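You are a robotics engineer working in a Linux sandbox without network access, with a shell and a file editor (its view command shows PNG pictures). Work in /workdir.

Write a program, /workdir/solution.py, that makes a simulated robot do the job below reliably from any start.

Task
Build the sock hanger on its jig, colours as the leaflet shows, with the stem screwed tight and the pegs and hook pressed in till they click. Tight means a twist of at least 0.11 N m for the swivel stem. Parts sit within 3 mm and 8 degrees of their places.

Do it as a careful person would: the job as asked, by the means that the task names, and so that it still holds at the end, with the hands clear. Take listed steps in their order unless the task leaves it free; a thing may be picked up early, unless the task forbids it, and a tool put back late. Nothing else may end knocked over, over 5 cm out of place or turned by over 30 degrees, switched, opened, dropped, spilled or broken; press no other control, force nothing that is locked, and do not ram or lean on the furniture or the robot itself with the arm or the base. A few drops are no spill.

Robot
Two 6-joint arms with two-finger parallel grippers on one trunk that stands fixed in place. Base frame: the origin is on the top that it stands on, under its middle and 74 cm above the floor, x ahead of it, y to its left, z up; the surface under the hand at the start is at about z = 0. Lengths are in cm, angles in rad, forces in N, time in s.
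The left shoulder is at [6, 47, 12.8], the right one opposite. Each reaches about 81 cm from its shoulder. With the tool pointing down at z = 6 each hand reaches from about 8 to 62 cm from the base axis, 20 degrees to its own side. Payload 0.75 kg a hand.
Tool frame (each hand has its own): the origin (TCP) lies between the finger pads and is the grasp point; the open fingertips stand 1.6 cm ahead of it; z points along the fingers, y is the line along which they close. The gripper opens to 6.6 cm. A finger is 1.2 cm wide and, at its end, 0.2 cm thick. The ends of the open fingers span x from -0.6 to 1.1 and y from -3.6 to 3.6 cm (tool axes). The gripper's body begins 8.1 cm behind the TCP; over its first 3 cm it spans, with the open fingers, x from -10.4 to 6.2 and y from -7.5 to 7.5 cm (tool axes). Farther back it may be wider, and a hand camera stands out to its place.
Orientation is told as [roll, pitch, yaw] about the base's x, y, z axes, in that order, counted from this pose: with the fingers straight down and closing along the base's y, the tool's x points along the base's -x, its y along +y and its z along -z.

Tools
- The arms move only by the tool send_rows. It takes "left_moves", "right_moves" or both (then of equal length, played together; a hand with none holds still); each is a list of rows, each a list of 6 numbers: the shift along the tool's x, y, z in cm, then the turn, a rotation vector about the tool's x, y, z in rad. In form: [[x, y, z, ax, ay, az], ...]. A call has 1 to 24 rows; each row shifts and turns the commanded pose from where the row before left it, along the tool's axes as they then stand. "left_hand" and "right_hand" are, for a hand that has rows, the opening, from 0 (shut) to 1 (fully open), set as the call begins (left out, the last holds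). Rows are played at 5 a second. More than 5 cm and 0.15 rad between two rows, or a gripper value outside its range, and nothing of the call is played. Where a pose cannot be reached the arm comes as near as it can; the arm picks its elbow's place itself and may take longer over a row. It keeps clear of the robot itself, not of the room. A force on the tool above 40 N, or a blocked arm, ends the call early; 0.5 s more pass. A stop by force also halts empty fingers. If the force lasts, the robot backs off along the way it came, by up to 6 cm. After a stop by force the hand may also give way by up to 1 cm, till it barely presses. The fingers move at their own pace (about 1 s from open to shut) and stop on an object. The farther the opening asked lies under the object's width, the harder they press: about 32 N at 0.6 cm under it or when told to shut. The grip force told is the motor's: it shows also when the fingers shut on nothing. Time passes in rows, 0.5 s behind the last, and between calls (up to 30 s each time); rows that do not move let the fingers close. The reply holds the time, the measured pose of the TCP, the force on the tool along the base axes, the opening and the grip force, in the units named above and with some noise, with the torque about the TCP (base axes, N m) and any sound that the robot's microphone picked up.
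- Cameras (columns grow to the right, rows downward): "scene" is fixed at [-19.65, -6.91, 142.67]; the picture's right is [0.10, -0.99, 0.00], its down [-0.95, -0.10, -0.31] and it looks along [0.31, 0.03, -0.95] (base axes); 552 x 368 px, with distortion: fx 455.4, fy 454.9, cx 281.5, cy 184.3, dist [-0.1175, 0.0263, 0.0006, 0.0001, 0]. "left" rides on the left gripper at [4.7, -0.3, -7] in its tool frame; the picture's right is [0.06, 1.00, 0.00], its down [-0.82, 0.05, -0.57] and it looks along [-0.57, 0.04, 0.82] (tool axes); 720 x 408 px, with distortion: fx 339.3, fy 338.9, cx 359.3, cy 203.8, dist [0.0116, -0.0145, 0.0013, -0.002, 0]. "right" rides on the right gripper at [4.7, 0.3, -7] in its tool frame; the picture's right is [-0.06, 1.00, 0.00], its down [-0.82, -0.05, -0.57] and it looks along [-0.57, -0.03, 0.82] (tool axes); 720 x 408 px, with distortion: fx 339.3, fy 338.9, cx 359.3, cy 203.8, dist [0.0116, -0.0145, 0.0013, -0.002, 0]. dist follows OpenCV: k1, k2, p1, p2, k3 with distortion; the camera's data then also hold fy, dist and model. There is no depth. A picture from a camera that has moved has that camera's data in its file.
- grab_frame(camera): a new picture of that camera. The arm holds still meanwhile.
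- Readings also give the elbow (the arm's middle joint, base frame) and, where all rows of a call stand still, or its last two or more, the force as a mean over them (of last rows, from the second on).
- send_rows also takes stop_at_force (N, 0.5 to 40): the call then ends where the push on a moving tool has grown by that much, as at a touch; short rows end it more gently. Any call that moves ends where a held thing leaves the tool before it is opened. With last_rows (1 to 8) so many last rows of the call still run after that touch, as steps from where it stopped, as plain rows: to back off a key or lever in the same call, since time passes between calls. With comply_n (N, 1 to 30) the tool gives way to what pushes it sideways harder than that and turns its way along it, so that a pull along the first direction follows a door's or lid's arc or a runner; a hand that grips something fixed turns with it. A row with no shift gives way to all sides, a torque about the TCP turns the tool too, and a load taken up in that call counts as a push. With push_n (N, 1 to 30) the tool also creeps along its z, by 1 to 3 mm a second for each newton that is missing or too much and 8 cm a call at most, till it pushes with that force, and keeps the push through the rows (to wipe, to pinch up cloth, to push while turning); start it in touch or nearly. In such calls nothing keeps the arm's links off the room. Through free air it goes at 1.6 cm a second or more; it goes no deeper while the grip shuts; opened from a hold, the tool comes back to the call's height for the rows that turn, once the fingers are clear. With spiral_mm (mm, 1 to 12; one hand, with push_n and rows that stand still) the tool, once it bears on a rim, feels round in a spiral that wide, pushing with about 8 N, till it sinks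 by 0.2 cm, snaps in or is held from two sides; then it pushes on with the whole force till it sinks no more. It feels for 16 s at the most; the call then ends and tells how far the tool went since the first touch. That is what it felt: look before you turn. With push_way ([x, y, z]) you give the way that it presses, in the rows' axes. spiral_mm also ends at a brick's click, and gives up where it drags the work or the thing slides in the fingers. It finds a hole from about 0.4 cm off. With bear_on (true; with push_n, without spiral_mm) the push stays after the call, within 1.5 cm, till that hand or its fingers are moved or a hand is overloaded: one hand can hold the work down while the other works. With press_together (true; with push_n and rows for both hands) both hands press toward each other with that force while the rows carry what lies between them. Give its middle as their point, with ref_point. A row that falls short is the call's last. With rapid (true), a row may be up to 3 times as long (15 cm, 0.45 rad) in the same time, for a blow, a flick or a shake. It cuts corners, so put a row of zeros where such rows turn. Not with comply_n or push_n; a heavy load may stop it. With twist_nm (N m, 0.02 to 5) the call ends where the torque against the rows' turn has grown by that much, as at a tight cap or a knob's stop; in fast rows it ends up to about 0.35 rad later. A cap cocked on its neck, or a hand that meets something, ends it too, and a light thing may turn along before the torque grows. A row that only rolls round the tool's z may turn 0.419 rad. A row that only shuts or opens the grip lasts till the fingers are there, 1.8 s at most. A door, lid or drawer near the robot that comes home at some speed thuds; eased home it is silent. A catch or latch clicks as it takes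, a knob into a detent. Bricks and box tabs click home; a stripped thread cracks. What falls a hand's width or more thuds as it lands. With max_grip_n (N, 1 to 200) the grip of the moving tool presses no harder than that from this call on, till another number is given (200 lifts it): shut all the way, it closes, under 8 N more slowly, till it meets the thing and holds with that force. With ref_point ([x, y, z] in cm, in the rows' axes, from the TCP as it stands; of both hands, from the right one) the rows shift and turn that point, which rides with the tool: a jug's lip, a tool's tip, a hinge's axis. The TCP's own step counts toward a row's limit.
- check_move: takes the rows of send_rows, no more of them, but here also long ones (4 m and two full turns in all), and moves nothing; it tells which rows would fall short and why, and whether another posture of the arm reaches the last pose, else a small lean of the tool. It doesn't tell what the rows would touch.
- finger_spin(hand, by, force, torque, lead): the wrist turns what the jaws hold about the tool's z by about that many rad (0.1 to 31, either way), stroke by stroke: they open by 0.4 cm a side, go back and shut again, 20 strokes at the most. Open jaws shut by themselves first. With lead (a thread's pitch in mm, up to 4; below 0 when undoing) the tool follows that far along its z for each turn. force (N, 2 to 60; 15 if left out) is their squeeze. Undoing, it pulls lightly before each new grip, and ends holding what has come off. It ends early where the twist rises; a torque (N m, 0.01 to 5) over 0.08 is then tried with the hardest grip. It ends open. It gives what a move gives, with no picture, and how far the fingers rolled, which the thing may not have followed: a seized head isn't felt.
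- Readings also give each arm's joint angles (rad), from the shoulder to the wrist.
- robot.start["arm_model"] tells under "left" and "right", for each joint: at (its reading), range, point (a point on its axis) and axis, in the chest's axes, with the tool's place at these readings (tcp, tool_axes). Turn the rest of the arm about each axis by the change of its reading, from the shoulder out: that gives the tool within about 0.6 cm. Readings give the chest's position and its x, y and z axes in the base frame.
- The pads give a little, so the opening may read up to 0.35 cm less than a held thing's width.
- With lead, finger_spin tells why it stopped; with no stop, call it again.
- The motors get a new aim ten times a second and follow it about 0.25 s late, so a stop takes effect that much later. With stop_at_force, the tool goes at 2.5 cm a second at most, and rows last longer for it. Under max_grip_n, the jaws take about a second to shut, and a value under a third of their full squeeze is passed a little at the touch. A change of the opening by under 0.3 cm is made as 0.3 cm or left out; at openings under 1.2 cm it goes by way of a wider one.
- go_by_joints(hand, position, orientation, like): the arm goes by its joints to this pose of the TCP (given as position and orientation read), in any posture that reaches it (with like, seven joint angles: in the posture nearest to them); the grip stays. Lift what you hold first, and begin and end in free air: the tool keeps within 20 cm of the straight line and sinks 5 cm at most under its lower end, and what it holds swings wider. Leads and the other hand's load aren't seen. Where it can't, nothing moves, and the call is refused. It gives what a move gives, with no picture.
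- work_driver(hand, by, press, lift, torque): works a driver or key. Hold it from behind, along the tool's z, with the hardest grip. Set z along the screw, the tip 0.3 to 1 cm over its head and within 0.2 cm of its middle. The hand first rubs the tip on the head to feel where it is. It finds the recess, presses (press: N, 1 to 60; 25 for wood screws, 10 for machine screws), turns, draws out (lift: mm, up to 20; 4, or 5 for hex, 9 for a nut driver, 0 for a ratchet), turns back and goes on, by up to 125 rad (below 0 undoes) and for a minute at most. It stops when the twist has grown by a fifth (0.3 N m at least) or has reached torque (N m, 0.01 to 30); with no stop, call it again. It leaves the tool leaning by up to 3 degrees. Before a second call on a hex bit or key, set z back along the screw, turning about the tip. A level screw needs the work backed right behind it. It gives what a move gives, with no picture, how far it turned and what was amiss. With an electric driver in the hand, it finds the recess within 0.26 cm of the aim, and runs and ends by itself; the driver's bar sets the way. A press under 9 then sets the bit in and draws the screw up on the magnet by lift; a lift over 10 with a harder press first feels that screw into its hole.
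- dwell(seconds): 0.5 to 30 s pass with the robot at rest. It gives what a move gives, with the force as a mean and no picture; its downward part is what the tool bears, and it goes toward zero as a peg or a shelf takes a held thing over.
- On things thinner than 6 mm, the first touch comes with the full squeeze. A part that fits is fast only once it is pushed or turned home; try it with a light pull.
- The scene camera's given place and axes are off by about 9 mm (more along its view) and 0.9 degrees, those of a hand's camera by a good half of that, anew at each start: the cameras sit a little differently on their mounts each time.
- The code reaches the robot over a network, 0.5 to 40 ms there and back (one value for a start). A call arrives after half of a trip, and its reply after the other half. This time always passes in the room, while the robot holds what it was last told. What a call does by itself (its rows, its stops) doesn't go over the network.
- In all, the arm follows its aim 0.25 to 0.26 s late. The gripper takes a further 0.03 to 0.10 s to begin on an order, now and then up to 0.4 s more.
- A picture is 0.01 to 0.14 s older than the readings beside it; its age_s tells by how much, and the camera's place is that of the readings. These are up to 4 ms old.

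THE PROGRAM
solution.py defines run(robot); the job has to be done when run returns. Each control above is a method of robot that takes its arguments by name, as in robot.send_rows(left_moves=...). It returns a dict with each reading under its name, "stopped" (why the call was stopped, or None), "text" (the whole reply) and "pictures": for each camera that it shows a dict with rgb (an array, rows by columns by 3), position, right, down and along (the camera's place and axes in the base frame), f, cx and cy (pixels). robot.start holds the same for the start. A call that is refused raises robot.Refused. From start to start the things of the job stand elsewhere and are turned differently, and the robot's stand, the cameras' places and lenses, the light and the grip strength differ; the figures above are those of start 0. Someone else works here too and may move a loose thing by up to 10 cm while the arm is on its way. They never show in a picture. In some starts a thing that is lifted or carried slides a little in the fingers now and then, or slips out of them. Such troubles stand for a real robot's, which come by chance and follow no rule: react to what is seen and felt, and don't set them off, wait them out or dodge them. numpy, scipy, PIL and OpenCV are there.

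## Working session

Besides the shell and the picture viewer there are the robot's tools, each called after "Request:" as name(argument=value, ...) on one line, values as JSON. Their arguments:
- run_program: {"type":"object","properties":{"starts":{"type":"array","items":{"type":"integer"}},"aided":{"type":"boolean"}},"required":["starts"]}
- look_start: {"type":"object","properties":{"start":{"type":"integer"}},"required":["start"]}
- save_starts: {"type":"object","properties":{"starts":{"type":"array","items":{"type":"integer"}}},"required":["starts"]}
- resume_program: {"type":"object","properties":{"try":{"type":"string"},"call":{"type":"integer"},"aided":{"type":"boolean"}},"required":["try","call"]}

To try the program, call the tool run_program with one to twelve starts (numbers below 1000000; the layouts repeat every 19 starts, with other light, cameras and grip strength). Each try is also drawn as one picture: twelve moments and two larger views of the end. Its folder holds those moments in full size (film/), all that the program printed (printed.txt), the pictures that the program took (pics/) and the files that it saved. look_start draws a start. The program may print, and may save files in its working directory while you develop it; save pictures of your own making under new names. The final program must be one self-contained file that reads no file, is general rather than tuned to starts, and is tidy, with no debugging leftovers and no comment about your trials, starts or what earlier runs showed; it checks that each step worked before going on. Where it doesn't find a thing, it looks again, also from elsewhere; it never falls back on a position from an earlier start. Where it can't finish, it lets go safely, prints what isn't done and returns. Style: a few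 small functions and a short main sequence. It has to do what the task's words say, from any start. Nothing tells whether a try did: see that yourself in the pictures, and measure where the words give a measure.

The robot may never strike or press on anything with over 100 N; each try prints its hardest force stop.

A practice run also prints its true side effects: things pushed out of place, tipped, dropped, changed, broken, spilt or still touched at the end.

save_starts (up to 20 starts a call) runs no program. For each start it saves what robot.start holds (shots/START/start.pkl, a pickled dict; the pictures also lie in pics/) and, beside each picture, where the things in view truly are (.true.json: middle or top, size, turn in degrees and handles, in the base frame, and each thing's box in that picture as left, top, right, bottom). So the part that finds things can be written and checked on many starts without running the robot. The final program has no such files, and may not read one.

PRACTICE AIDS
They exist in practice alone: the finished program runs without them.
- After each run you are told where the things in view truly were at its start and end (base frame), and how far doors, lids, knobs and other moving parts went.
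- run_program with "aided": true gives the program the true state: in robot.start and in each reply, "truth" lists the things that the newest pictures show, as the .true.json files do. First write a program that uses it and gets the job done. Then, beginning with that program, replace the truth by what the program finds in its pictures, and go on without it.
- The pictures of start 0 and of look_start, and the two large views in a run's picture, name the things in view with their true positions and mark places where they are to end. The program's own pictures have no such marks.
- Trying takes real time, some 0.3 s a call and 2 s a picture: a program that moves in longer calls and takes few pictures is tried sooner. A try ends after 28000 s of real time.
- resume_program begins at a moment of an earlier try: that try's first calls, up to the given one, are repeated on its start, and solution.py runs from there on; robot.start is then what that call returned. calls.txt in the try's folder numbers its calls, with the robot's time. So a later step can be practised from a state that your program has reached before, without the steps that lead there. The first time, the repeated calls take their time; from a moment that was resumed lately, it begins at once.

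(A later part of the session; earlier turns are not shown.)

```bash
cd /workdir && cat src/e_handling.py
```

```text
# ---------------------------------------------------------------- taking parts up and laying them down

Move = namedtuple("Move", "score room arm q poses width part hold")
Grip = namedtuple("Grip", "alongs opening tilts")  # alongs: how far below the part's origin; tilts in degrees
Stroke = namedtuple("Stroke", "place trailing angle")  # places along a peg; the way, counted from that between them
Drag = namedtuple("Drag", "score stand offset swept")  # swept: the pegs in the stand's way
APPROACH = shift(0, 0, -np.array([10, 6.5, 4, 2, 0]))
BEHIND_TIPS = shift(-.2, 0, -TIP)  # the tool, seen from between its fingertips
AMPLE, ENOUGH = .8, .3  # room round the hand
BENT = 1.05  # an arm whose elbow is straighter than this is hard to steer
MOUNTING_GRIPS = {PEG: Grip([0], 3.3, (50, 57, 64, 70)), STEM: Grip([0], 4.4, (26, 36, 50, 65)),
                  HOOK: Grip([0], 4.2, (26, 36, 50, 65))}
ANY_TILT = (-112, -97, -82, -67, -52, 52, 67, 82, 97, 112)
FREEING_GRIPS = [Grip([0], 3.2, ANY_TILT), Grip((2.4, 3.6, 4.8), 2.2, ANY_TILT)]
STROKES = [*(Stroke(0, 6.9, angle) for angle in (0, -.4, .4, -.9, .9, -1.5, 1.5, -2, 2)),
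           Stroke(5.3, 0, -1.5), Stroke(5.3, 0, 1.5), Stroke(6.4, 0, 0)]
LONGEST_PUSH = 4.5  # after which the peg is looked at again
LEEWAY = 4.0  # how far a stand may be moved from its place
HOLES = (-8, -2.5, 3)  # where a stand has pairs of holes, counted toward the part that it bears


def best(moves):
    return max(filter(None, moves), key=lambda move: move.score, default=None)


def choose(bench, arms, paths, width, solids, costs=0, part=None, holds=None, from_here=False):
    """Of some paths for a hand, the one with the most room less its cost; None if no arm can follow any.

    from_here tells that they begin where the hand is now, and that what it holds goes along.
    """
    shape, moves, steps = hand(width), [], paths.shape[1] - from_here
    lowest = (paths[:, -1, Z, :3] @ shape[:, :3].T - shape[:, 3]).min(1) + paths[:, -1, Z, 3]
    feet = [foot.solids(.2)[0] for foot in bench.fixed if foot.kind is FOOT]
    for arm in arms:
        q, around = arm.joints(paths, slack=.05 * from_here), [*solids, *bench.other(arm).solids(PARK)]
        able = np.flatnonzero((np.abs(np.diff(q, axis=1)) < .5).all((1, 2)) & (lowest > .13))
        price = costs + .04 * norm(q[:, 0] - arm.q, axis=1) + 1.2 * np.maximum(BENT - q[..., 2].min(1), 0)
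        price += .4 * sum(norm(q[:, 0] - move.q, axis=1) < .4 for move in bench.failed if move.arm is arm)
        rooms, checked = np.full(len(q), AMPLE), np.zeros(len(q), int)
        while len(able):  # only the paths that may still win are checked further, from their ends back
            top = able[np.argsort((price - rooms)[able])[:60]]
            if checked[top[0]] == steps:
                k = top[0]
                hold = None if holds is None else holds[k]
                moves.append(Move(rooms[k] - price[k], rooms[k], arm, q[k, 0], paths[k], width, part, hold))
                break
            top = top[checked[top] < steps]
            checked[top] += 1
            angles = q[top, -checked[top]]
            as_read = carry_balls(arm.links(angles + arm.sag)[2], shape)  # where the robot believes its hand to be
            rooms[top] = np.min([rooms[top], clearance(arm.balls(angles, width, from_here), around, AMPLE),
                                 clearance(as_read, feet, AMPLE)], 0)
    return best(moves)


def plan_grasp(bench, part, grip, but=(), later=np.zeros((0, 4, 4))):
    """A move that grips a part, and can then take it through some later poses."""
    spins = np.arange(0, 6.2, np.pi / (2 if part.kind is HOOK else 18))
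    along, spin, tilt, depth = grid(grip.alongs, spins, np.radians(grip.tilts), (.9, 1.2))
    holds = shift(.2, 0, depth) @ turn(Y, np.pi + tilt) @ turn(Z, spin) @ shift(0, 0, along)
    tools = part.pose @ inv(holds)
    good = tools[:, Z, Z] < -.7 + .3 * (part.pose[Z, Z] > .9)
    costs = .5 * (depth - .9) + .8 * np.abs(tools[:, Z, Y]) + .3 * tools[:, Z, Z] + .1 * np.abs(tilt)
    paths = np.concatenate([tools[good, None] @ APPROACH, later @ inv(holds[good, None])], 1)
    solids = bench.solids([part, *but]) + part.solids(-.8)
    return choose(bench, bench.arms, paths, grip.opening, solids, costs[good], part, holds[good])


def pushed(peg, stroke, distances):
    """The frames of a stroke so far along its way, and the peg's poses there as its other end trails."""
    spot, lever = at(peg.pose @ shift(0, 0, -stroke.place)), stroke.trailing - stroke.place
    heading = np.arctan2(-lever * peg.pose[Y, Z], -lever * peg.pose[X, Z]) + stroke.angle
    frames = shift(*spot[:2], .45) @ turn(Z, heading) @ shift(distances, 0, 0)
    swing = stroke.angle - 2 * np.arctan(np.tan(stroke.angle / 2) * np.exp(distances / abs(lever)))
    return frames, frames @ turn(Z, swing) @ inv(frames[0]) @ peg.pose


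def useful_strokes(bench, peg):
    """The strokes that take a peg past all but other pegs, with what each gains; the most useful first."""
    pegs, found = [thing for thing in bench.loose if thing.kind is PEG], []
    for stroke, length in product(STROKES, (2.5, LONGEST_PUSH, 9, 13)):
        poses = pushed(peg, stroke, np.linspace(0, length, 9))[1]
        balls = carry_balls(shift(.4 * UP) @ poses, PEG.balls)
        rooms = clearance(balls, bench.solids(pegs), 4)
        if rooms.min() > min(rooms[0], 0) - .25 and (length <= LONGEST_PUSH or abs(stroke.angle) < 1):
            grasp = plan_grasp(bench, Thing(PEG, None, poses[-1]), FREEING_GRIPS[1], [peg])
            gain = max(grasp.room if grasp else -1, -1) - AMPLE + .1 * rooms[-1] - .02 * length
            gain += .3 * clearance(balls, bench.solids([peg]), 0).min() - .1 * (stroke.place > 6)
            found.append((gain, stroke, min(length, LONGEST_PUSH)))
    return sorted(found, reverse=True)


def onward(tools, along):
    """Paths that come in to the tools' poses, go along and draw back."""
    return np.concatenate([tools[:, None] @ APPROACH, along, along[:, -1:] @ APPROACH[[2, 0]]], 1)


def plan_stroke(bench, peg, frames, end, overhang, gain):
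    """A move of the shut fingertips that pushes a peg along the frames, leaning over it by so much at most."""
    behind, facing, lean, roll = grid(np.arange(.6, 3, .5), AROUND, (.05, .25, .45, .6), np.arange(12) * np.pi / 6)
    tools = shift(-behind, 0, 0) @ turn(Z, facing) @ turn(Y, np.pi - lean) @ turn(Z, roll - facing) @ BEHIND_TIPS
    gap = clearance(carry_balls(frames[0] @ tools, hand(0)[:2 * len(FINGER)]), peg.solids())
    good = (gap > .2) & (gap < .75) & (-tools[:, X, Z] < overhang)
    along = frames[1:] @ (shift(gap, 0, 0) @ tools)[good, None]
    costs = (.2 * lean + .1 * np.abs(np.cos(roll)) + np.maximum(.4 - gap, 0) - gain)[good]
    paths = onward(frames[0] @ tools[good], along)
    return choose(bench, bench.arms, paths, 0, bench.solids([peg]), costs, peg, inv(along[:, -1]) @ end)


def plan_push(bench, peg):
    """A stroke that slides a peg toward where it can be gripped."""
    moves = []
    for gain, stroke, length in useful_strokes(bench, peg):
        if moves and best(moves).score > gain + AMPLE:
            break
        frames, poses = pushed(peg, stroke, np.linspace(0, length, 4))
        rolls = stroke.place == 0 and abs(stroke.angle) > .5  # the round head would jam under a leaning finger
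        move = plan_stroke(bench, peg, frames, poses[-1], .2 if rolls else .5, gain)
        moves += [move] if move and move.room > -ENOUGH else []
    return best(moves)


def useful_drags(bench, peg):
    """The shifts of the nearest stand that give a peg more room and keep the stand near its place."""
    stand = min(bench.all(STAND, "wood"), key=lambda stand: norm(at(stand.pose - peg.pose)))
    block = [BLOCK._replace(pose=stand.pose @ BLOCK.pose)]
    rim = carry_balls(stand.pose, skin([(-7, -11, 11, -5.8, 5.8), (-6.9, -11, 11, -5.8, 5.8)], 2, 0))
    fixed = [solid for thing in bench.fixed + bench.all(LEAFLET, "white") for solid in thing.solids()]
    pegs = [thing for thing in bench.loose if thing.kind is PEG]
    for heading, reach in product(np.arange(0, 6.2, np.pi / 12), (LEEWAY, LEEWAY / 2)):
        offset = at(turn(Z, heading) @ shift(reach, 0, 0)) - bench.dragged.get(stand.pose[Y, 3] > 0, 0)
        steps = shift(np.linspace(0, 1, 5)[:, None] * offset)
        rooms = clearance(carry_balls(steps, rim), fixed)
        gaps_left = {other: clearance(carry_balls(inv(steps) @ other.pose, PEG.balls)[..., None, :], block, 6)
                     for other in pegs}
        swept = [other for other, gap in gaps_left.items() if gap[2:].min() < min(gap[0].min() + .5, .4)]
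        gain = np.mean(gaps_left[peg][-1] - gaps_left[peg][0])
        if gain > .8 and rooms.min() >= min(rooms[0], .8):
            yield Drag(gain - len(swept), stand, offset, swept)


def plan_drag(bench, drag):
    """A move that slides a stand with the fingertips in two of its holes."""
    stand = drag.stand
    borne = [at(inv(stand.pose) @ thing.pose) for thing in bench.loose if thing.kind in (STEM, HOOK)]
    hole, yaw = grid(np.multiply(HOLES, np.sign(min(borne, key=norm, default=[1])[X])), (0, np.pi))
    tools = stand.pose @ shift(hole, 0, -.55) @ turn(Z, yaw) @ turn(Y, np.pi) @ BEHIND_TIPS
    paths = onward(tools, shift(np.linspace(0, 1, 4)[1:, None] * drag.offset) @ tools[:, None])
    return choose(bench, bench.arms, paths, 5.25, bench.solids([stand]), .03 * np.abs(hole) + len(drag.swept), stand)


def worth(move):
    """A move's room, or less if it is awkward, gains little or has failed before."""
    return min(move.room, move.score + .4)


def options(bench, parts):
    """Ways to get at one of the parts, the plainest first: each an action and the moves that would do it."""
    def freeing(pegs):
        return [plan_grasp(bench, peg, grip) for peg in pegs for grip in FREEING_GRIPS]
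    yield "take", [plan_grasp(bench, part, MOUNTING_GRIPS[part.kind]) for part in parts]
    pegs = [part for part in parts if part.kind is PEG]
    yield "free", freeing(pegs)
    beside = [thing for thing in bench.loose if thing.kind is PEG and thing not in parts and
              any(clearance(carry_balls(thing.pose, PEG.balls), part.solids()) < 2.5 for part in parts)]
    yield "free", freeing(beside)
    yield "push", [plan_push(bench, peg) for peg in pegs]
    drag = best(drag for peg in pegs for drag in useful_drags(bench, peg))
    if drag:
        yield "free", freeing(drag.swept)
        yield "push", [plan_drag(bench, drag)]
        beside += [peg for peg in drag.swept if peg not in parts]
    yield "push", [plan_push(bench, peg) for peg in beside]


def plan_pick(bench, parts):
    """What to do first to get one of the parts, and with which move: take it, free a peg, or push something aside."""
    found = []
    for action, moves in options(bench, parts):
        move = best(moves)
        if move and worth(move) > ENOUGH:
            return action, move
        found += [(action, move)] if move and move.room > -ENOUGH else []
    if not found:
        raise Trouble("the part cannot be reached" if parts else "the part was not found")
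    return max(found, key=lambda option: worth(option[1]))


def begin(bench, move):
    bench.move = move
    bench.park(bench.other(move.arm))
    bench.go(move.arm, move.q, move.width)


def aim(bench, kind, colour):
    """Brings a hand to the start of the best move, looks from there and plans anew, till the plan stands."""
    earlier = []
    while len(earlier) < 7:
        action, move = plan_pick(bench, bench.all(kind, colour))
        stands = any(old.arm is move.arm and norm((move.q - old.q)[:5]) < .25 for old in earlier)
        begin(bench, move if stands else move._replace(width=max(move.width, 3.3)))
        if stands:
            return action, move
        bench.check(bench.picture(move.arm))
        earlier.append(move)
    raise Trouble("the looks at the %s %s do not agree" % (colour, kind.name))


def close_on(move):
    """Goes in from the start of a move and grips its part."""
    arm = move.arm
    try:
        arm.trace(move.poses[1:3], .3)
        arm.trace(move.poses[3:5], .15)
        arm.grip(0)
        if arm.width < .3:
            raise Trouble("the fingers missed the %s" % move.part)
    except Trouble:
        back_out(move)
        raise
    arm.load, arm.hold = move.part, move.hold


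def back_out(move):
    move.arm.load = None
    move.arm.grip(move.width)
    move.arm.slide(move.poses[0])


def take(bench, move):
    """Grips the part and draws it clear."""
    close_on(move)
    bench.loose.remove(move.part)
    way_out = plan_lift(bench, move.arm)
    if way_out is None or way_out.room < -.5:
        back_out(move)
        raise Trouble("the %s cannot be lifted" % move.part)
    lift(way_out)


def lift(move):
    move.arm.trace(move.poses[[2, 4]], .45)
    move.arm.slide(move.poses[-1])


def plan_lift(bench, arm):
    """A move that raises what has been gripped, first drawing it sideways if something overhangs it."""
    tool = arm.tool()
    heading, pull, back, twist = grid(np.arange(16) * np.pi / 8, (0, 1, 2.5, 4, 6), (0, .5, 1), np.arange(-2, 3) * .3)
    aside = pull[:, None] * np.c_[np.cos(heading), np.sin(heading), 0 * pull]
    rise = UP - back[:, None] * (UP + tool[:3, Z])
    steps = [shift(at(tool) + up * rise + share * aside) @ turn(Z, share * twist) @ shift(-at(tool))
             for up, share in ((0, 0), (1, .3), (2, .7), (3, 1), (4.5, 1), (6, 1), (7.5, 1), (10, 1))]
    paths = np.stack(steps, 1) @ tool
    rooms = clearance(carry_balls(paths[:, 3:] @ arm.hold, arm.load.kind.balls), bench.solids(), 1.5)
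    costs = .03 * pull + .1 * back + .2 * np.abs(twist) + .6 * (1.5 - rooms.min(1))  # a held part may hang lower
    return choose(bench, [arm], paths, arm.width, bench.solids(), costs, from_here=True)


def lay_down(bench, arm):
    """Lays the held part on a free spot of the table, where it is easy to take again."""
    part, grip = arm.load, MOUNTING_GRIPS[arm.load.kind]
    x, y, yaw = grid(np.arange(12, 56, 3), np.arange(-45, 46, 3), AROUND)
    rests = shift(x, y, .1) @ turn(Z, yaw) @ part.kind.rests[0]
    again = rests @ turn(Z, np.pi) @ inv(shift(.2, 0, .9) @ turn(Y, np.pi + np.radians(grip.tilts[1])))
    good = clearance(carry_balls(rests, part.kind.balls), bench.solids()) > 2.9
    good &= np.isfinite(arm.joints(again[:, None] @ APPROACH)).all((1, 2))
    rests, again = rests[good], again[good]
    rooms = clearance(carry_balls(again, hand(4)), bench.solids())
    costs = .015 * norm(at(rests) - at(arm.tool()), axis=1) - .3 * rooms
    k, spin, pitch = grid(np.argsort(costs)[:40], np.arange(0, 6.2, np.pi / 12), (0, .15, .4, .8))
    foot = shift(part.kind.balls[part.kind.balls[:, Z].argmin(), :3])
    tools = rests[k.astype(int)] @ foot @ turn(Y, pitch) @ inv(foot) @ turn(Z, spin) @ inv(arm.hold)
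    costs = costs[k.astype(int)] + 2 * np.abs(tools[:, Z, Y]) + 4 * pitch + .3 * tools[:, Z, Z]
    paths = shift(0, 0, np.array([10, 5, 1.5, 0])) @ tools[:, None]
    move = choose(bench, [arm], paths, grip.opening, bench.solids(), costs)
    if move is None:
        raise Trouble("no place was found to lay the %s down" % part)
    begin(bench, move._replace(width=None))
    with suppress(Trouble):
        arm.trace(move.poses[2:], .25)
    bench.loose.append(let_go(arm))
    arm.slide(move.poses[0])


def let_go(arm):
    """Opens the fingers. Returns the part, with the pose that it was left in."""
    part, part.pose = arm.load, arm.tool() @ arm.hold
    arm.grip(MOUNTING_GRIPS[part.kind].opening)
    arm.load = None
    return part


def push(bench, move):
    """Makes a stroke, giving it up where the fingertips are held back, and looks at what it did."""
    arm, thing = move.arm, move.part
    try:
        arm.trace(move.poses[1:3], .3)
        arm.trace(move.poses[3:5], .15)
        sag = arm.sag
        for pose in move.poses[5:8]:
            with suppress(Stopped):
                arm.slide(pose, .4, stop_at_force=20)
            if norm(at(arm.tool() - pose)) > .7:
                arm.sag = sag
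                break
    finally:
        arm.slide(arm.tool() @ APPROACH[0])
    if thing.kind is STAND:
        side = thing.pose[Y, 3] > 0
        bench.dragged[side] = bench.dragged.get(side, 0) + at(move.poses[7] - move.poses[4])
        return bench.survey()
    before, thing.pose = carry(thing.pose, PEG.inside), move.poses[7] @ move.hold
    for view in bench.look_down(carry(thing.pose, PEG.inside[[0, -3]])[:, :2]):
        bench.check(view)
    if any(norm(carry(peg.pose, PEG.inside) - before, axis=1).max() < 1 for peg in bench.all(PEG, thing.colour)):
        bench.failed.append(move)


def fetch(bench, kind, colour):
    """Takes up a part with a grip that it can be mounted with. Returns the arm that holds it."""
    for _ in range(10):
        action, move = aim(bench, kind, colour)
        if action == "push":
            push(bench, move)
            continue
        take(bench, move)
        if action == "take":
            return move.arm
        lay_down(bench, move.arm)
    raise Trouble("no %s %s could be got free" % (colour, kind.name))
```

```bash
cd /workdir && cat src/b_vision.py src/c_things.py
```

```text
# ---------------------------------------------------------------- pictures

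def ramp(value, low, high):
    return np.clip((value - low) / (high - low), 0, 1)


def hull(pixels):
    return pixels[cv2.convexHull(pixels.astype(np.float32), returnPoints=False)[:, 0]]


COLOURS = {  # ramps on a pixel's tones, counted from those of the table; the lowest of them counts
    "blue": lambda r, b, light: [ramp(1.6 * b - r, .2, .8)],
    "red": lambda r, b, light: [ramp(r + .8 * b, .35, .65), ramp(light, -2.6, -2.2)],
    "yellow": lambda r, b, light: [ramp(.25 * light - b, .18, .38), ramp(.17 * light - b - r, -.1, .04)],
    "white": lambda r, b, light: [ramp(r + b + .15 * light, .14, .34), ramp(r + b, .1, .2), ramp(b - .5 * r, -.2, -.1),
                                  ramp(r - .5 * b, -.15, -.03), ramp(light, -.8, -.4)],
    "shaded white": lambda r, b, light: [ramp(r + b, .07, .22), ramp(b - .5 * r, -.2, -.08),
                                         ramp(r - .5 * b, -.12, -.02), ramp(light, -1.3, -.9)],
    "grey": lambda r, b, light: [ramp(np.abs(r - b), .4, .25), ramp(light, -.8, -.5)],
    "jet": lambda r, b, light: [ramp(np.abs(r - b + .05), .5, .35), ramp(light, -.5, -.9)],
    "wood": lambda r, b, light: [ramp(r - .6 * b + .2 * np.minimum(light, 0), .1, .24), ramp(r + b, -.35, -.15),
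                                 ramp(r + b, .75, .55)],
    "black": lambda r, b, light: [ramp(light, .1, -.7), ramp(r, .03, .11), ramp(r, .8, .6)],
}


class View:
    """A picture freed of distortion, with its camera's pose and maps of the colours in it."""

    def __init__(self, picture, arm):
        self.focal = np.array([picture["f"], picture.get("fy", picture["f"])])
        self.middle = np.array([picture["cx"], picture["cy"]])
        self.size = picture["rgb"].shape[1::-1]
        lens = np.vstack([np.c_[np.diag(self.focal), self.middle], UP])
        bend = np.array(picture.get("dist", [0.0] * 5))
        maps = cv2.initUndistortRectifyMap(lens, bend, None, lens, self.size, cv2.CV_32FC1)
        self.rgb = cv2.remap(picture["rgb"], *maps, cv2.INTER_LINEAR, borderMode=cv2.BORDER_REPLICATE)
        told = shift(picture["position"])
        told[:3, :3] = Rotation.from_matrix(np.c_[picture["right"], picture["down"], picture["along"]]).as_matrix()
        self.arm, self.q, self.mount = arm, arm.q, inv(arm.links(arm.q)[2]) @ told
        self.fingers, self.maps = arm.fingers() + arm.fingers(KNUCKLE_CORNERS), {}
        self.place()
        self.uncover()

    def uncover(self):
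        """Takes the whole picture into account again, but for its rim and the hand's own fingers."""
        self.clear = np.pad(np.ones(np.subtract(self.size[::-1], 6), np.uint8), 3)
        for points in self.fingers:
            self.hide(points)

    def place(self):
        self.pose = self.arm.tool(self.q) @ self.mount @ from_row(self.arm.errors[12:])

    def project(self, points, camera=None):
        local = carry(inv(self.pose if camera is None else camera), points)
        return local[..., :2] / np.maximum(local[..., 2:], 0.5) * self.focal + self.middle

    def onto(self, pixels, height, camera=None):
        """Where the pixels' rays meet a level plane."""
        camera = self.pose if camera is None else camera
        rays = np.c_[(pixels - self.middle) / self.focal, np.ones(len(pixels))] @ camera[:3, :3].T
        return at(camera) + rays * (height - camera[Z, 3]) / np.minimum(rays[:, 2:], -1e-3)

    def corners(self, points):
        return hull(self.project(points)).round().astype(np.int32)

    def hide(self, points):
        """Leaves the part of the picture that a convex thing covers out of account."""
        corners = self.corners(points)
        cv2.fillConvexPoly(self.clear, corners, 0)
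        cv2.polylines(self.clear, [corners], True, 0, 5)

    def tones(self):
        """Logarithms of red over green, blue over green, and green."""
        red, green, blue = cv2.split(np.log(cv2.GaussianBlur(self.rgb + np.float32(4), (0, 0), .7)))
        return red - green, blue - green, green

    def table_tone(self):
        """The commonest of the greenish tones in the picture."""
        tones, tone = np.dstack(self.tones())[::6, ::6].reshape(-1, 3), np.array([-.2, -.13, 0])
        for _ in range(4):
            tone = np.median(tones[np.argsort(norm((tones - tone)[:, :2], axis=1))[:len(tones) // 5]], 0)
        return tone

    def colour(self, name, blur=0):
        """How surely each pixel has that colour, from 0 to 255."""
        if name not in self.maps:
            tones = [tone - np.float32(table) for tone, table in zip(self.tones(), self.arm.table_tone)]
            self.maps[name] = (255 * np.min(COLOURS[name](*tones), 0)).astype(np.uint8)
        return cv2.GaussianBlur(self.maps[name], (0, 0), blur) if blur else self.maps[name]

    def keep_new(self, name, backdrop):
        """Keeps of a colour only what differs from an earlier view from the same place, soft shadows apart."""
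        now, before = (np.log(cv2.GaussianBlur(view.rgb + np.float32(15), (0, 0), 1)) for view in (self, backdrop))
        spots = carry(self.pose, grid((-15, 15), (-15, 15), [28]).T)  # the camera may have crept a little
        creep = cv2.getPerspectiveTransform(*(view.project(spots).astype(np.float32) for view in (backdrop, self)))
        before = cv2.warpPerspective(before, creep, self.size, borderMode=cv2.BORDER_REPLICATE)
        change = (128 + 100 * (now - before)).clip(0, 255).astype(np.uint8)
        shadows = np.where(self.clear[..., None], change, np.median(change, (0, 1)).astype(np.uint8))
        change = cv2.absdiff(change, cv2.medianBlur(shadows, 81)).max(-1)
        new = self.colour({"white": "grey", "black": "jet"}.get(name, name)) * ramp(change, 7., 20.)
        self.maps[name] = cv2.morphologyEx(new.astype(np.uint8), cv2.MORPH_OPEN, np.ones((3, 3)))

    def fill_gaps(self, name):
        """Fills in narrow gaps in a colour, as that between a peg's legs."""
        self.maps[name] = cv2.morphologyEx(self.colour(name), cv2.MORPH_CLOSE, np.ones((9, 9)))

    def index(self, points):
        """Where the points show in the flattened picture; those beyond it fall on its rim."""
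        lens = np.vstack([np.c_[np.diag(self.focal), self.middle + .5], UP]) @ inv(self.pose)[:3]
        column, row, depth = (lens[:, :3] @ points.reshape(-1, 3).T + lens[:, 3:]).astype(np.float32)
        column, row = ((along / np.maximum(depth, 1e-3)).clip(0, size - 1).astype(np.int32)
                       for along, size in zip((column, row), self.size))
        return (row * self.size[0] + column).reshape(points.shape[:-1])


def evidence(views, colour, points, blur=0):
    """How much each point has the colour, from 0 to 1, in the views that see it; and whether any does."""
    total, seen = np.zeros((2,) + points.shape[:-1], np.uint16)
    for view in views:
        index = view.index(points)
        total += np.take(view.colour(colour, blur) * view.clear, index)
        seen += np.take(view.clear, index)
    return total / np.maximum(seen, 1) / 255, seen > 0


def fit(views, colour, outline, spread, blurs):
    """Finds the numbers, each near zero, with which a shape covers just what has its colour.

    outline(view, numbers, pixels) tells how far the pixels lie outside the shape, in pixels.
    """
    steps = np.zeros(len(spread) + 1)

    def outside(view, steps, pixels):  # the last number widens the shape, as colours bleed
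        return outline(view, steps[:-1] * spread, pixels) - .2 * steps[-1]
    for blur in blurs:
        samples = []
        for view in views:
            pixels = band(view, lambda pixels: outside(view, steps, pixels), 2 * blur + 1)
            pixels = CHANCE.permutation(pixels)[:int(6000 / blur)]
            samples.append((view, pixels, view.colour(colour, blur / 2)[pixels[:, 1], pixels[:, 0]] / 255))

        def misfit(trial):
            return np.concatenate([.5 - .5 * np.tanh(outside(view, trial, pixels) / blur) - shade
                                   for view, pixels, shade in samples] + [trial])
        steps = least_squares(misfit, steps, max_nfev=6, ftol=1e-3, xtol=1e-3, loss="soft_l1", f_scale=.3).x
    return steps[:-1] * spread


def band(view, outside, width):
    """The pixels in clear view that lie within some width of an outline."""
    coarse = np.mgrid[3:view.size[0] - 3:7, 3:view.size[1] - 3:7].reshape(2, -1).T
    coarse = coarse[np.abs(outside(coarse)) < width + 5]
    pixels = (coarse[:, None] + np.mgrid[-3:4, -3:4].reshape(2, -1).T).reshape(-1, 2)
    return pixels[(np.abs(outside(pixels)) < width) & (view.clear[pixels[:, 1], pixels[:, 0]] > 0)]


# ---------------------------------------------------------------- the ring, and calibration on it

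RING_BOTTOM, RING_TOP = 7.6, 8.35
EYES = np.array([(radius * np.cos(k * np.pi / 4), radius * np.sin(k * np.pi / 4), RING_TOP)
                 for radius, first in ((6, 1), (11.5, 0), (11.5, 1)) for k in range(first, 8, 2)])
ERROR_SPREAD = np.repeat([.05, .05, .3, .005, .6, .01], 3)


def ring_outside(x, y):
    """How far points lie outside the ring, seen from above."""
    x, y = np.maximum(np.abs(x), np.abs(y)), np.minimum(np.abs(x), np.abs(y))
    out = np.hypot(x, y)
    eye = np.min([np.hypot(x - a, y - b) for a, b, _ in EYES[::4]], 0)
    parts = [np.abs(out - 11.5) - .37, np.abs(out - 6) - .335, np.maximum(y - .445, out - 11.5),
             eye - 1.4, out - 1.8]
    return np.maximum(np.min(parts, 0), .975 - eye)


def ring_match(view, poses, blur):
    """How well the ring, at each of some poses, matches the blue in a view."""
    points = np.random.default_rng(0).uniform([-14, -14, 8], [14, 14, 8], (500, 3))
    pattern = ramp(ring_outside(points[:, X], points[:, Y]), .6, -.2)
    blue = evidence([view], "blue", carry(poses, points), blur)[0]
    blue, pattern = blue - blue.mean(1, keepdims=True), pattern - pattern.mean()
    return blue @ pattern / (norm(blue, axis=1) + 1) / norm(pattern)


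def find_ring(view, around, reach, yaws):
    """The ring's pose as a view shows it, or None."""
    x, y = grid(*[np.arange(-reach, reach, .6)] * 2)
    blur = .35 * view.focal[0] / norm(at(view.pose) - at(around))
    places = around @ shift(x, y, 0)
    places = places[np.argsort(-evidence([view], "blue", at(places) + 8 * UP, 2 * blur)[0])[:150]]
    poses = np.concatenate([places @ turn(Z, yaw) @ shift(0, 0, z) for yaw in yaws for z in (-1, 0, 1)])
    match = ring_match(view, poses, blur)
    return poses[match.argmax()] if match.max() > .3 else None


def camera_by_ring(view, ring, blurs=(7, 4, 2.5, 1.3, 1.3)):
    """The camera's pose in the ring's frame, found from a near guess at the ring's pose; or None."""
    camera = inv(ring) @ view.pose
    pivot = shift(0, 0, norm(at(camera) - 8 * UP))

    def outline(view, row, pixels):
        trial = camera @ pivot @ from_row(row) @ inv(pivot)
        low, high = view.onto(pixels, RING_BOTTOM, trial), view.onto(pixels, RING_TOP, trial)
        points = np.array([low, (low + high) / 2, high])
        return ring_outside(points[..., X], points[..., Y]).min(0) * view.focal[0] / norm(low - at(trial), axis=1)
    row = fit([view], "blue", outline, np.array([2, 2, 2, .1, .1, .1]), blurs)
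    camera = camera @ pivot @ from_row(row) @ inv(pivot)
    return camera if ring_match(view, (view.pose @ inv(camera))[None], 2)[0] > .5 else None


def solve_errors(arms, ring, sightings):
    """Sets the arms' errors so that their cameras' poses agree with those that the ring showed.

    Returns the ring's pose and how badly each sighting fits.
    """
    ahead, scales = shift(0, 0, 25), np.array([.03, .03, .05, .004, .004, .002])

    def ring_at(steps):
        return ring @ shift(3 * steps[-3], 3 * steps[-2], 0) @ turn(Z, .1 * steps[-1])

    def misfit(steps):
        for arm, errors in zip(arms, steps[:-3].reshape(2, -1)):
            arm.errors = errors * ERROR_SPREAD
        for view, _ in sightings:
            view.place()
        misses = [inv(ring_at(steps) @ camera @ ahead) @ view.pose @ ahead for view, camera in sightings]
        return np.r_[(to_row(np.array(misses)) / scales).ravel(), steps]
    steps = np.r_[np.concatenate([arm.errors / ERROR_SPREAD for arm in arms]), 0, 0, 0]
    steps = least_squares(misfit, steps, loss="soft_l1", f_scale=3, max_nfev=12, ftol=1e-4).x
    return ring_at(steps), norm(misfit(steps)[:-len(steps)].reshape(-1, 6), axis=1)


# ---------------------------------------------------------------- the things, and how they are found

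class Kind:
    """The shape of a thing, made of convex pieces, and the ways in which it may stand or lie."""

    def __init__(self, name, rests, rods=(), boxes=(), inside=None, outside=()):
        self.name, self.rests, self.solids, balls = name, rests, list(boxes), []
        self.pieces = self.covers = [box_corners(solid) for solid in boxes]
        for a, b in np.array(rods, float):
            length, around = norm(b[:3] - a[:3]), np.arange(16) * np.pi / 8
            pose = shift((a + b)[:3] / 2) @ turn(Y, np.arctan2(b[X] - a[X], b[Z] - a[Z]))
            self.solids.append(Solid(pose, (0, 0, length / 2), (a[3] + b[3]) / 2, 0))
            self.pieces.append(carry(pose, np.array([(r * np.cos(t), r * np.sin(t), z) for t in around
                                                     for z, r in ((-length / 2, a[3]), (length / 2, b[3]))])))
            balls.extend(np.linspace(a, b, int(length) + 3)[1:-1])
        self.balls = np.array(balls)
        around = at(turn(Z, np.arange(6) * np.pi / 3) @ shift(.6, 0, 0))
        self.body = np.array([ball[:3] + ball[3] * way for ball in balls for way in around])
        self.inside = self.balls[:, :3] if inside is None else np.array(inside, float)
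        self.outside = np.array(outside, float).reshape(-1, 3)

    def outline(self, view, pose, pixels):
        """How far the pixels lie outside the thing's picture."""
        distances = []
        for piece in self.pieces:
            corners = hull(view.project(carry(pose, piece)))
            normals = unit(np.roll(corners, -1, 0) - corners)[:, ::-1] * [1, -1]
            distances.append((pixels @ normals.T - (corners * normals).sum(1)).max(1))
        return np.min(distances, 0)


def drum(z0, r0, z1, r1):
    return (0, 0, z0, r0), (0, 0, z1, r1)


def box(x, y, z, *half):
    return Solid(shift(x, y, z), half, 0, 0)


def box_corners(solid):
    return carry(solid.pose, grid(*[(-half, half) for half in solid.half]).T)


STAND_TOP = 7.4
ARC = [(2.1 * np.cos(t), 0, 5.3 + 2.1 * np.sin(t), .42) for t in np.linspace(-np.pi / 2, 3.5, 10)]
PEG = Kind("peg", [shift(0, 0, 1.25) @ turn(Y, -1.44)],
           rods=[drum(-.7, 1.2, .7, 1.2), drum(-1.7, .85, 0, .87), drum(-6.9, .4, -1, .65)],
           inside=[(0, y, z) for y in (-.8, 0, .8) for z in (-.35, .35)] + [(0, 0, -1.3 - .7 * k) for k in range(8)],
           outside=[(0, y * side, z) for side in (1, -1) for y, z in
                    ((.6, 1.6), (1.9, 0), (1.3, -2.8), (1.2, -4), (1.1, -5.2), (1.1, -6.3), (.3, -7.7))])
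PEG.balls = np.insert(PEG.balls, 4, (0, 0, -6.7, .4), 0)  # the very tip of its tail, which catches under edges
STEM = Kind("stem", [shift(0, 0, 3.7), shift(0, 0, STAND_TOP + 3.7), shift(0, 0, 1.3) @ turn(Y, np.pi / 2)],
            rods=[drum(-3.7, 1.3, 1.3, 1.3), drum(0, .38, 2.5, .38)],
            inside=grid((-.7, .7), (-.7, .7), (-3, -1, 1)).T, outside=grid((-2.5, 2.5), (-2.5, 2.5), (-1, 1)).T)
HOOK = Kind("hook", [shift(0, 0, 1.5), shift(0, 0, STAND_TOP + 1.5), shift(0, 0, 1.1) @ turn(X, 1.66)],
            rods=[drum(-1.5, 1.1, .85, 1.1), drum(0, .45, 3.4, .42), *zip(ARC, ARC[1:])])
BLOCK = box(0, 0, -3.7, 11, 5.8, 3.7)  # the space that a stand takes up
STAND = Kind("stand", [shift(0, 0, STAND_TOP)], boxes=[BLOCK],
             inside=grid((-10, -7, -2.7, 2.7, 7, 10), (-4.8, 0, 4.8), [0]).T,
             outside=np.vstack([grid((-9, -3, 3, 9), (-7.3, 7.3), [0]).T, grid((-12.5, 12.5), (-4, 0, 4), [0]).T]))
STAND.solids = [box(0, 0, -.7, 11, 5.8, .7), box(10.3, 0, -3.7, .7, 5.8, 3.7), box(-10.3, 0, -3.7, .7, 5.8, 3.7),
                box(0, 0, -7.2, 11, 5.8, .2)]  # its long sides are open, and a peg may lie on its floor
STAND.covers = [box_corners(solid) for solid in STAND.solids[:3]]
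LEAFLET = Kind("leaflet", [turn(Y, np.pi / 6) @ shift(0, 0, 13)],
               boxes=[box(.1, 0, 2.5, .1, 21, 15),
                      Solid(shift(0, 0, -13) @ turn(Y, -np.pi / 6) @ shift(10, 0, .1), (9.6, 21, .1), 0, 0)],
               inside=np.vstack([grid([0], (-19.5, -11, -1, 9, 19.5), (-11, -2.5, 2.5, 10.5)).T]),
               outside=np.vstack([grid([-.5], (-18, -9, 0, 9, 18), [-14]).T, grid([0], (-23, 23), (-11, -7, -3)).T]))
JIG = Kind("jig", [], rods=[drum(0, 13, 1.2, 13), drum(0, 12.05, RING_TOP, 12.05), drum(RING_TOP, .9, 10.2, .9),
                            *[((x, y, RING_BOTTOM, 1.4), (x, y, z, 1.4)) for x, y, z in EYES[4:]]])
FOOT = Kind("foot", [], rods=[drum(0, 11.2, .7, 11.2), drum(0, 8, 17, 8)])
FOOT.solids[0] = Solid(shift(0, 0, 4.5), (0, 0, 4.5), 11.7, 0)  # the room that the robot keeps round it
MAST = Kind("mast", [], rods=[drum(0, 6, 8, 6), ((0, 0, 0, 3.5), (-3, 0, 20, 3.5))])
FLAT = (.5, .5, 0, 0, 0, .2)  # how freely a thing shifts and turns in a fit


class Thing:
    def __init__(self, kind, colour, pose):
        self.kind, self.colour, self.pose = kind, colour, pose

    def __str__(self):
        return "%s %s" % (self.colour, self.kind.name)

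    def solids(self, pad=0):
        return [solid._replace(pose=self.pose @ solid.pose, pad=pad) for solid in self.kind.solids]

    def hide_in(self, views):
        for view, piece in product(views, self.kind.covers):
            view.hide(carry(self.pose, piece))

    def match(self, views, poses=None):
        """How much more the thing's colour shows inside it than around it, and how much of it is in view."""
        poses = self.pose if poses is None else poses
        inside, seen = evidence(views, self.colour, carry(poses, self.kind.inside))
        outside = evidence(views, self.colour, carry(poses, self.kind.outside))[0]
        return inside.mean(-1) - outside.sum(-1) / max(len(self.kind.outside), 1), seen.mean(-1)

    def lacks(self, view):
        """How much of the thing is in view but has not its colour."""
        inside, seen = evidence([view], self.colour, carry(self.pose, self.kind.inside))
        return np.mean(seen & (inside < .2))

    def support(self, views):
        """How many of the pixels that the thing covers have its colour, less those that have not."""
        total = 0
        for view in views:
            shape = np.zeros_like(view.clear)
            for piece in self.kind.pieces:
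                cv2.fillConvexPoly(shape, view.corners(carry(self.pose, piece)), 1)
            total += np.sum(np.where(view.colour(self.colour)[shape & view.clear > 0] > 50, 1, -.6))
        return total

    def refine(self, views, spread, frame=np.eye(4), blurs=(5, 2.5, 1.3)):
        """Fits the pose to the views; the spread tells how freely it may shift and turn along a frame's axes."""
        free, pivot = np.flatnonzero(spread), shift(at(self.pose) - at(frame)) @ frame

        def moved(numbers):
            return pivot @ from_row(np.bincount(free, numbers, 6)) @ inv(pivot) @ self.pose

        def outline(view, numbers, pixels):
            return self.kind.outline(view, moved(numbers), pixels)
        self.pose = moved(fit(views, self.colour, outline, np.array(spread)[free], blurs))

    def refine_at_rest(self, views):
        """Fits the pose of a thing that stands or lies; a peg is also tried end for end."""
        self.refine(views, FLAT)
        if self.kind is PEG:
            middle = shift(at(self.pose @ shift(0, 0, -3.1)))
            turned = Thing(PEG, self.colour, middle @ turn(Z, np.pi) @ inv(middle) @ self.pose)
            turned.refine(views, FLAT)
            if turned.support(views) > 1.12 * abs(self.support(views)):
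                self.pose = turned.pose


def find(views, kind, colour, count, least=.45):
    """Up to so many things of a kind and colour, the clearest first. They are then hidden in the views."""
    step = .5 if len(kind.balls) else 1.5
    x, y = grid(np.arange(3, 75, step), np.arange(-56, 56, step))
    rests = np.repeat([shift(0, 0, rest[Z, 3]) @ shift(-at(rest)) @ rest for rest in kind.rests], len(x), 0)
    places = np.tile(shift(x, y, 0), (len(kind.rests), 1, 1))
    likely = evidence(views, colour, at(places) + at(rests))[0] > .45
    poses = (places[likely] @ turn(Z, np.arange(0, 6.2, np.pi / 18))[:, None] @ rests[likely]).reshape(-1, 4, 4)
    found = []
    for _ in range(count + 3):
        match = Thing(kind, colour, None).match(views, poses)[0]
        poses = poses[np.argsort(-match)[:min(np.sum(match > least - .15), 3000)]]
        if len(found) == count or not len(poses):
            break
        thing = Thing(kind, colour, poses[0])
        near = sorted(views, key=lambda view: norm(at(view.pose) - at(poses[0])) / (thing.match([view])[1] + .01))
        thing.refine_at_rest(near[:4])
        if thing.match(views)[0] > least:
            found.append(thing)
            thing.hide_in(views)
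        poses = poses[norm(at(poses) - at(poses[0]), axis=1) > 1]
    return found
```

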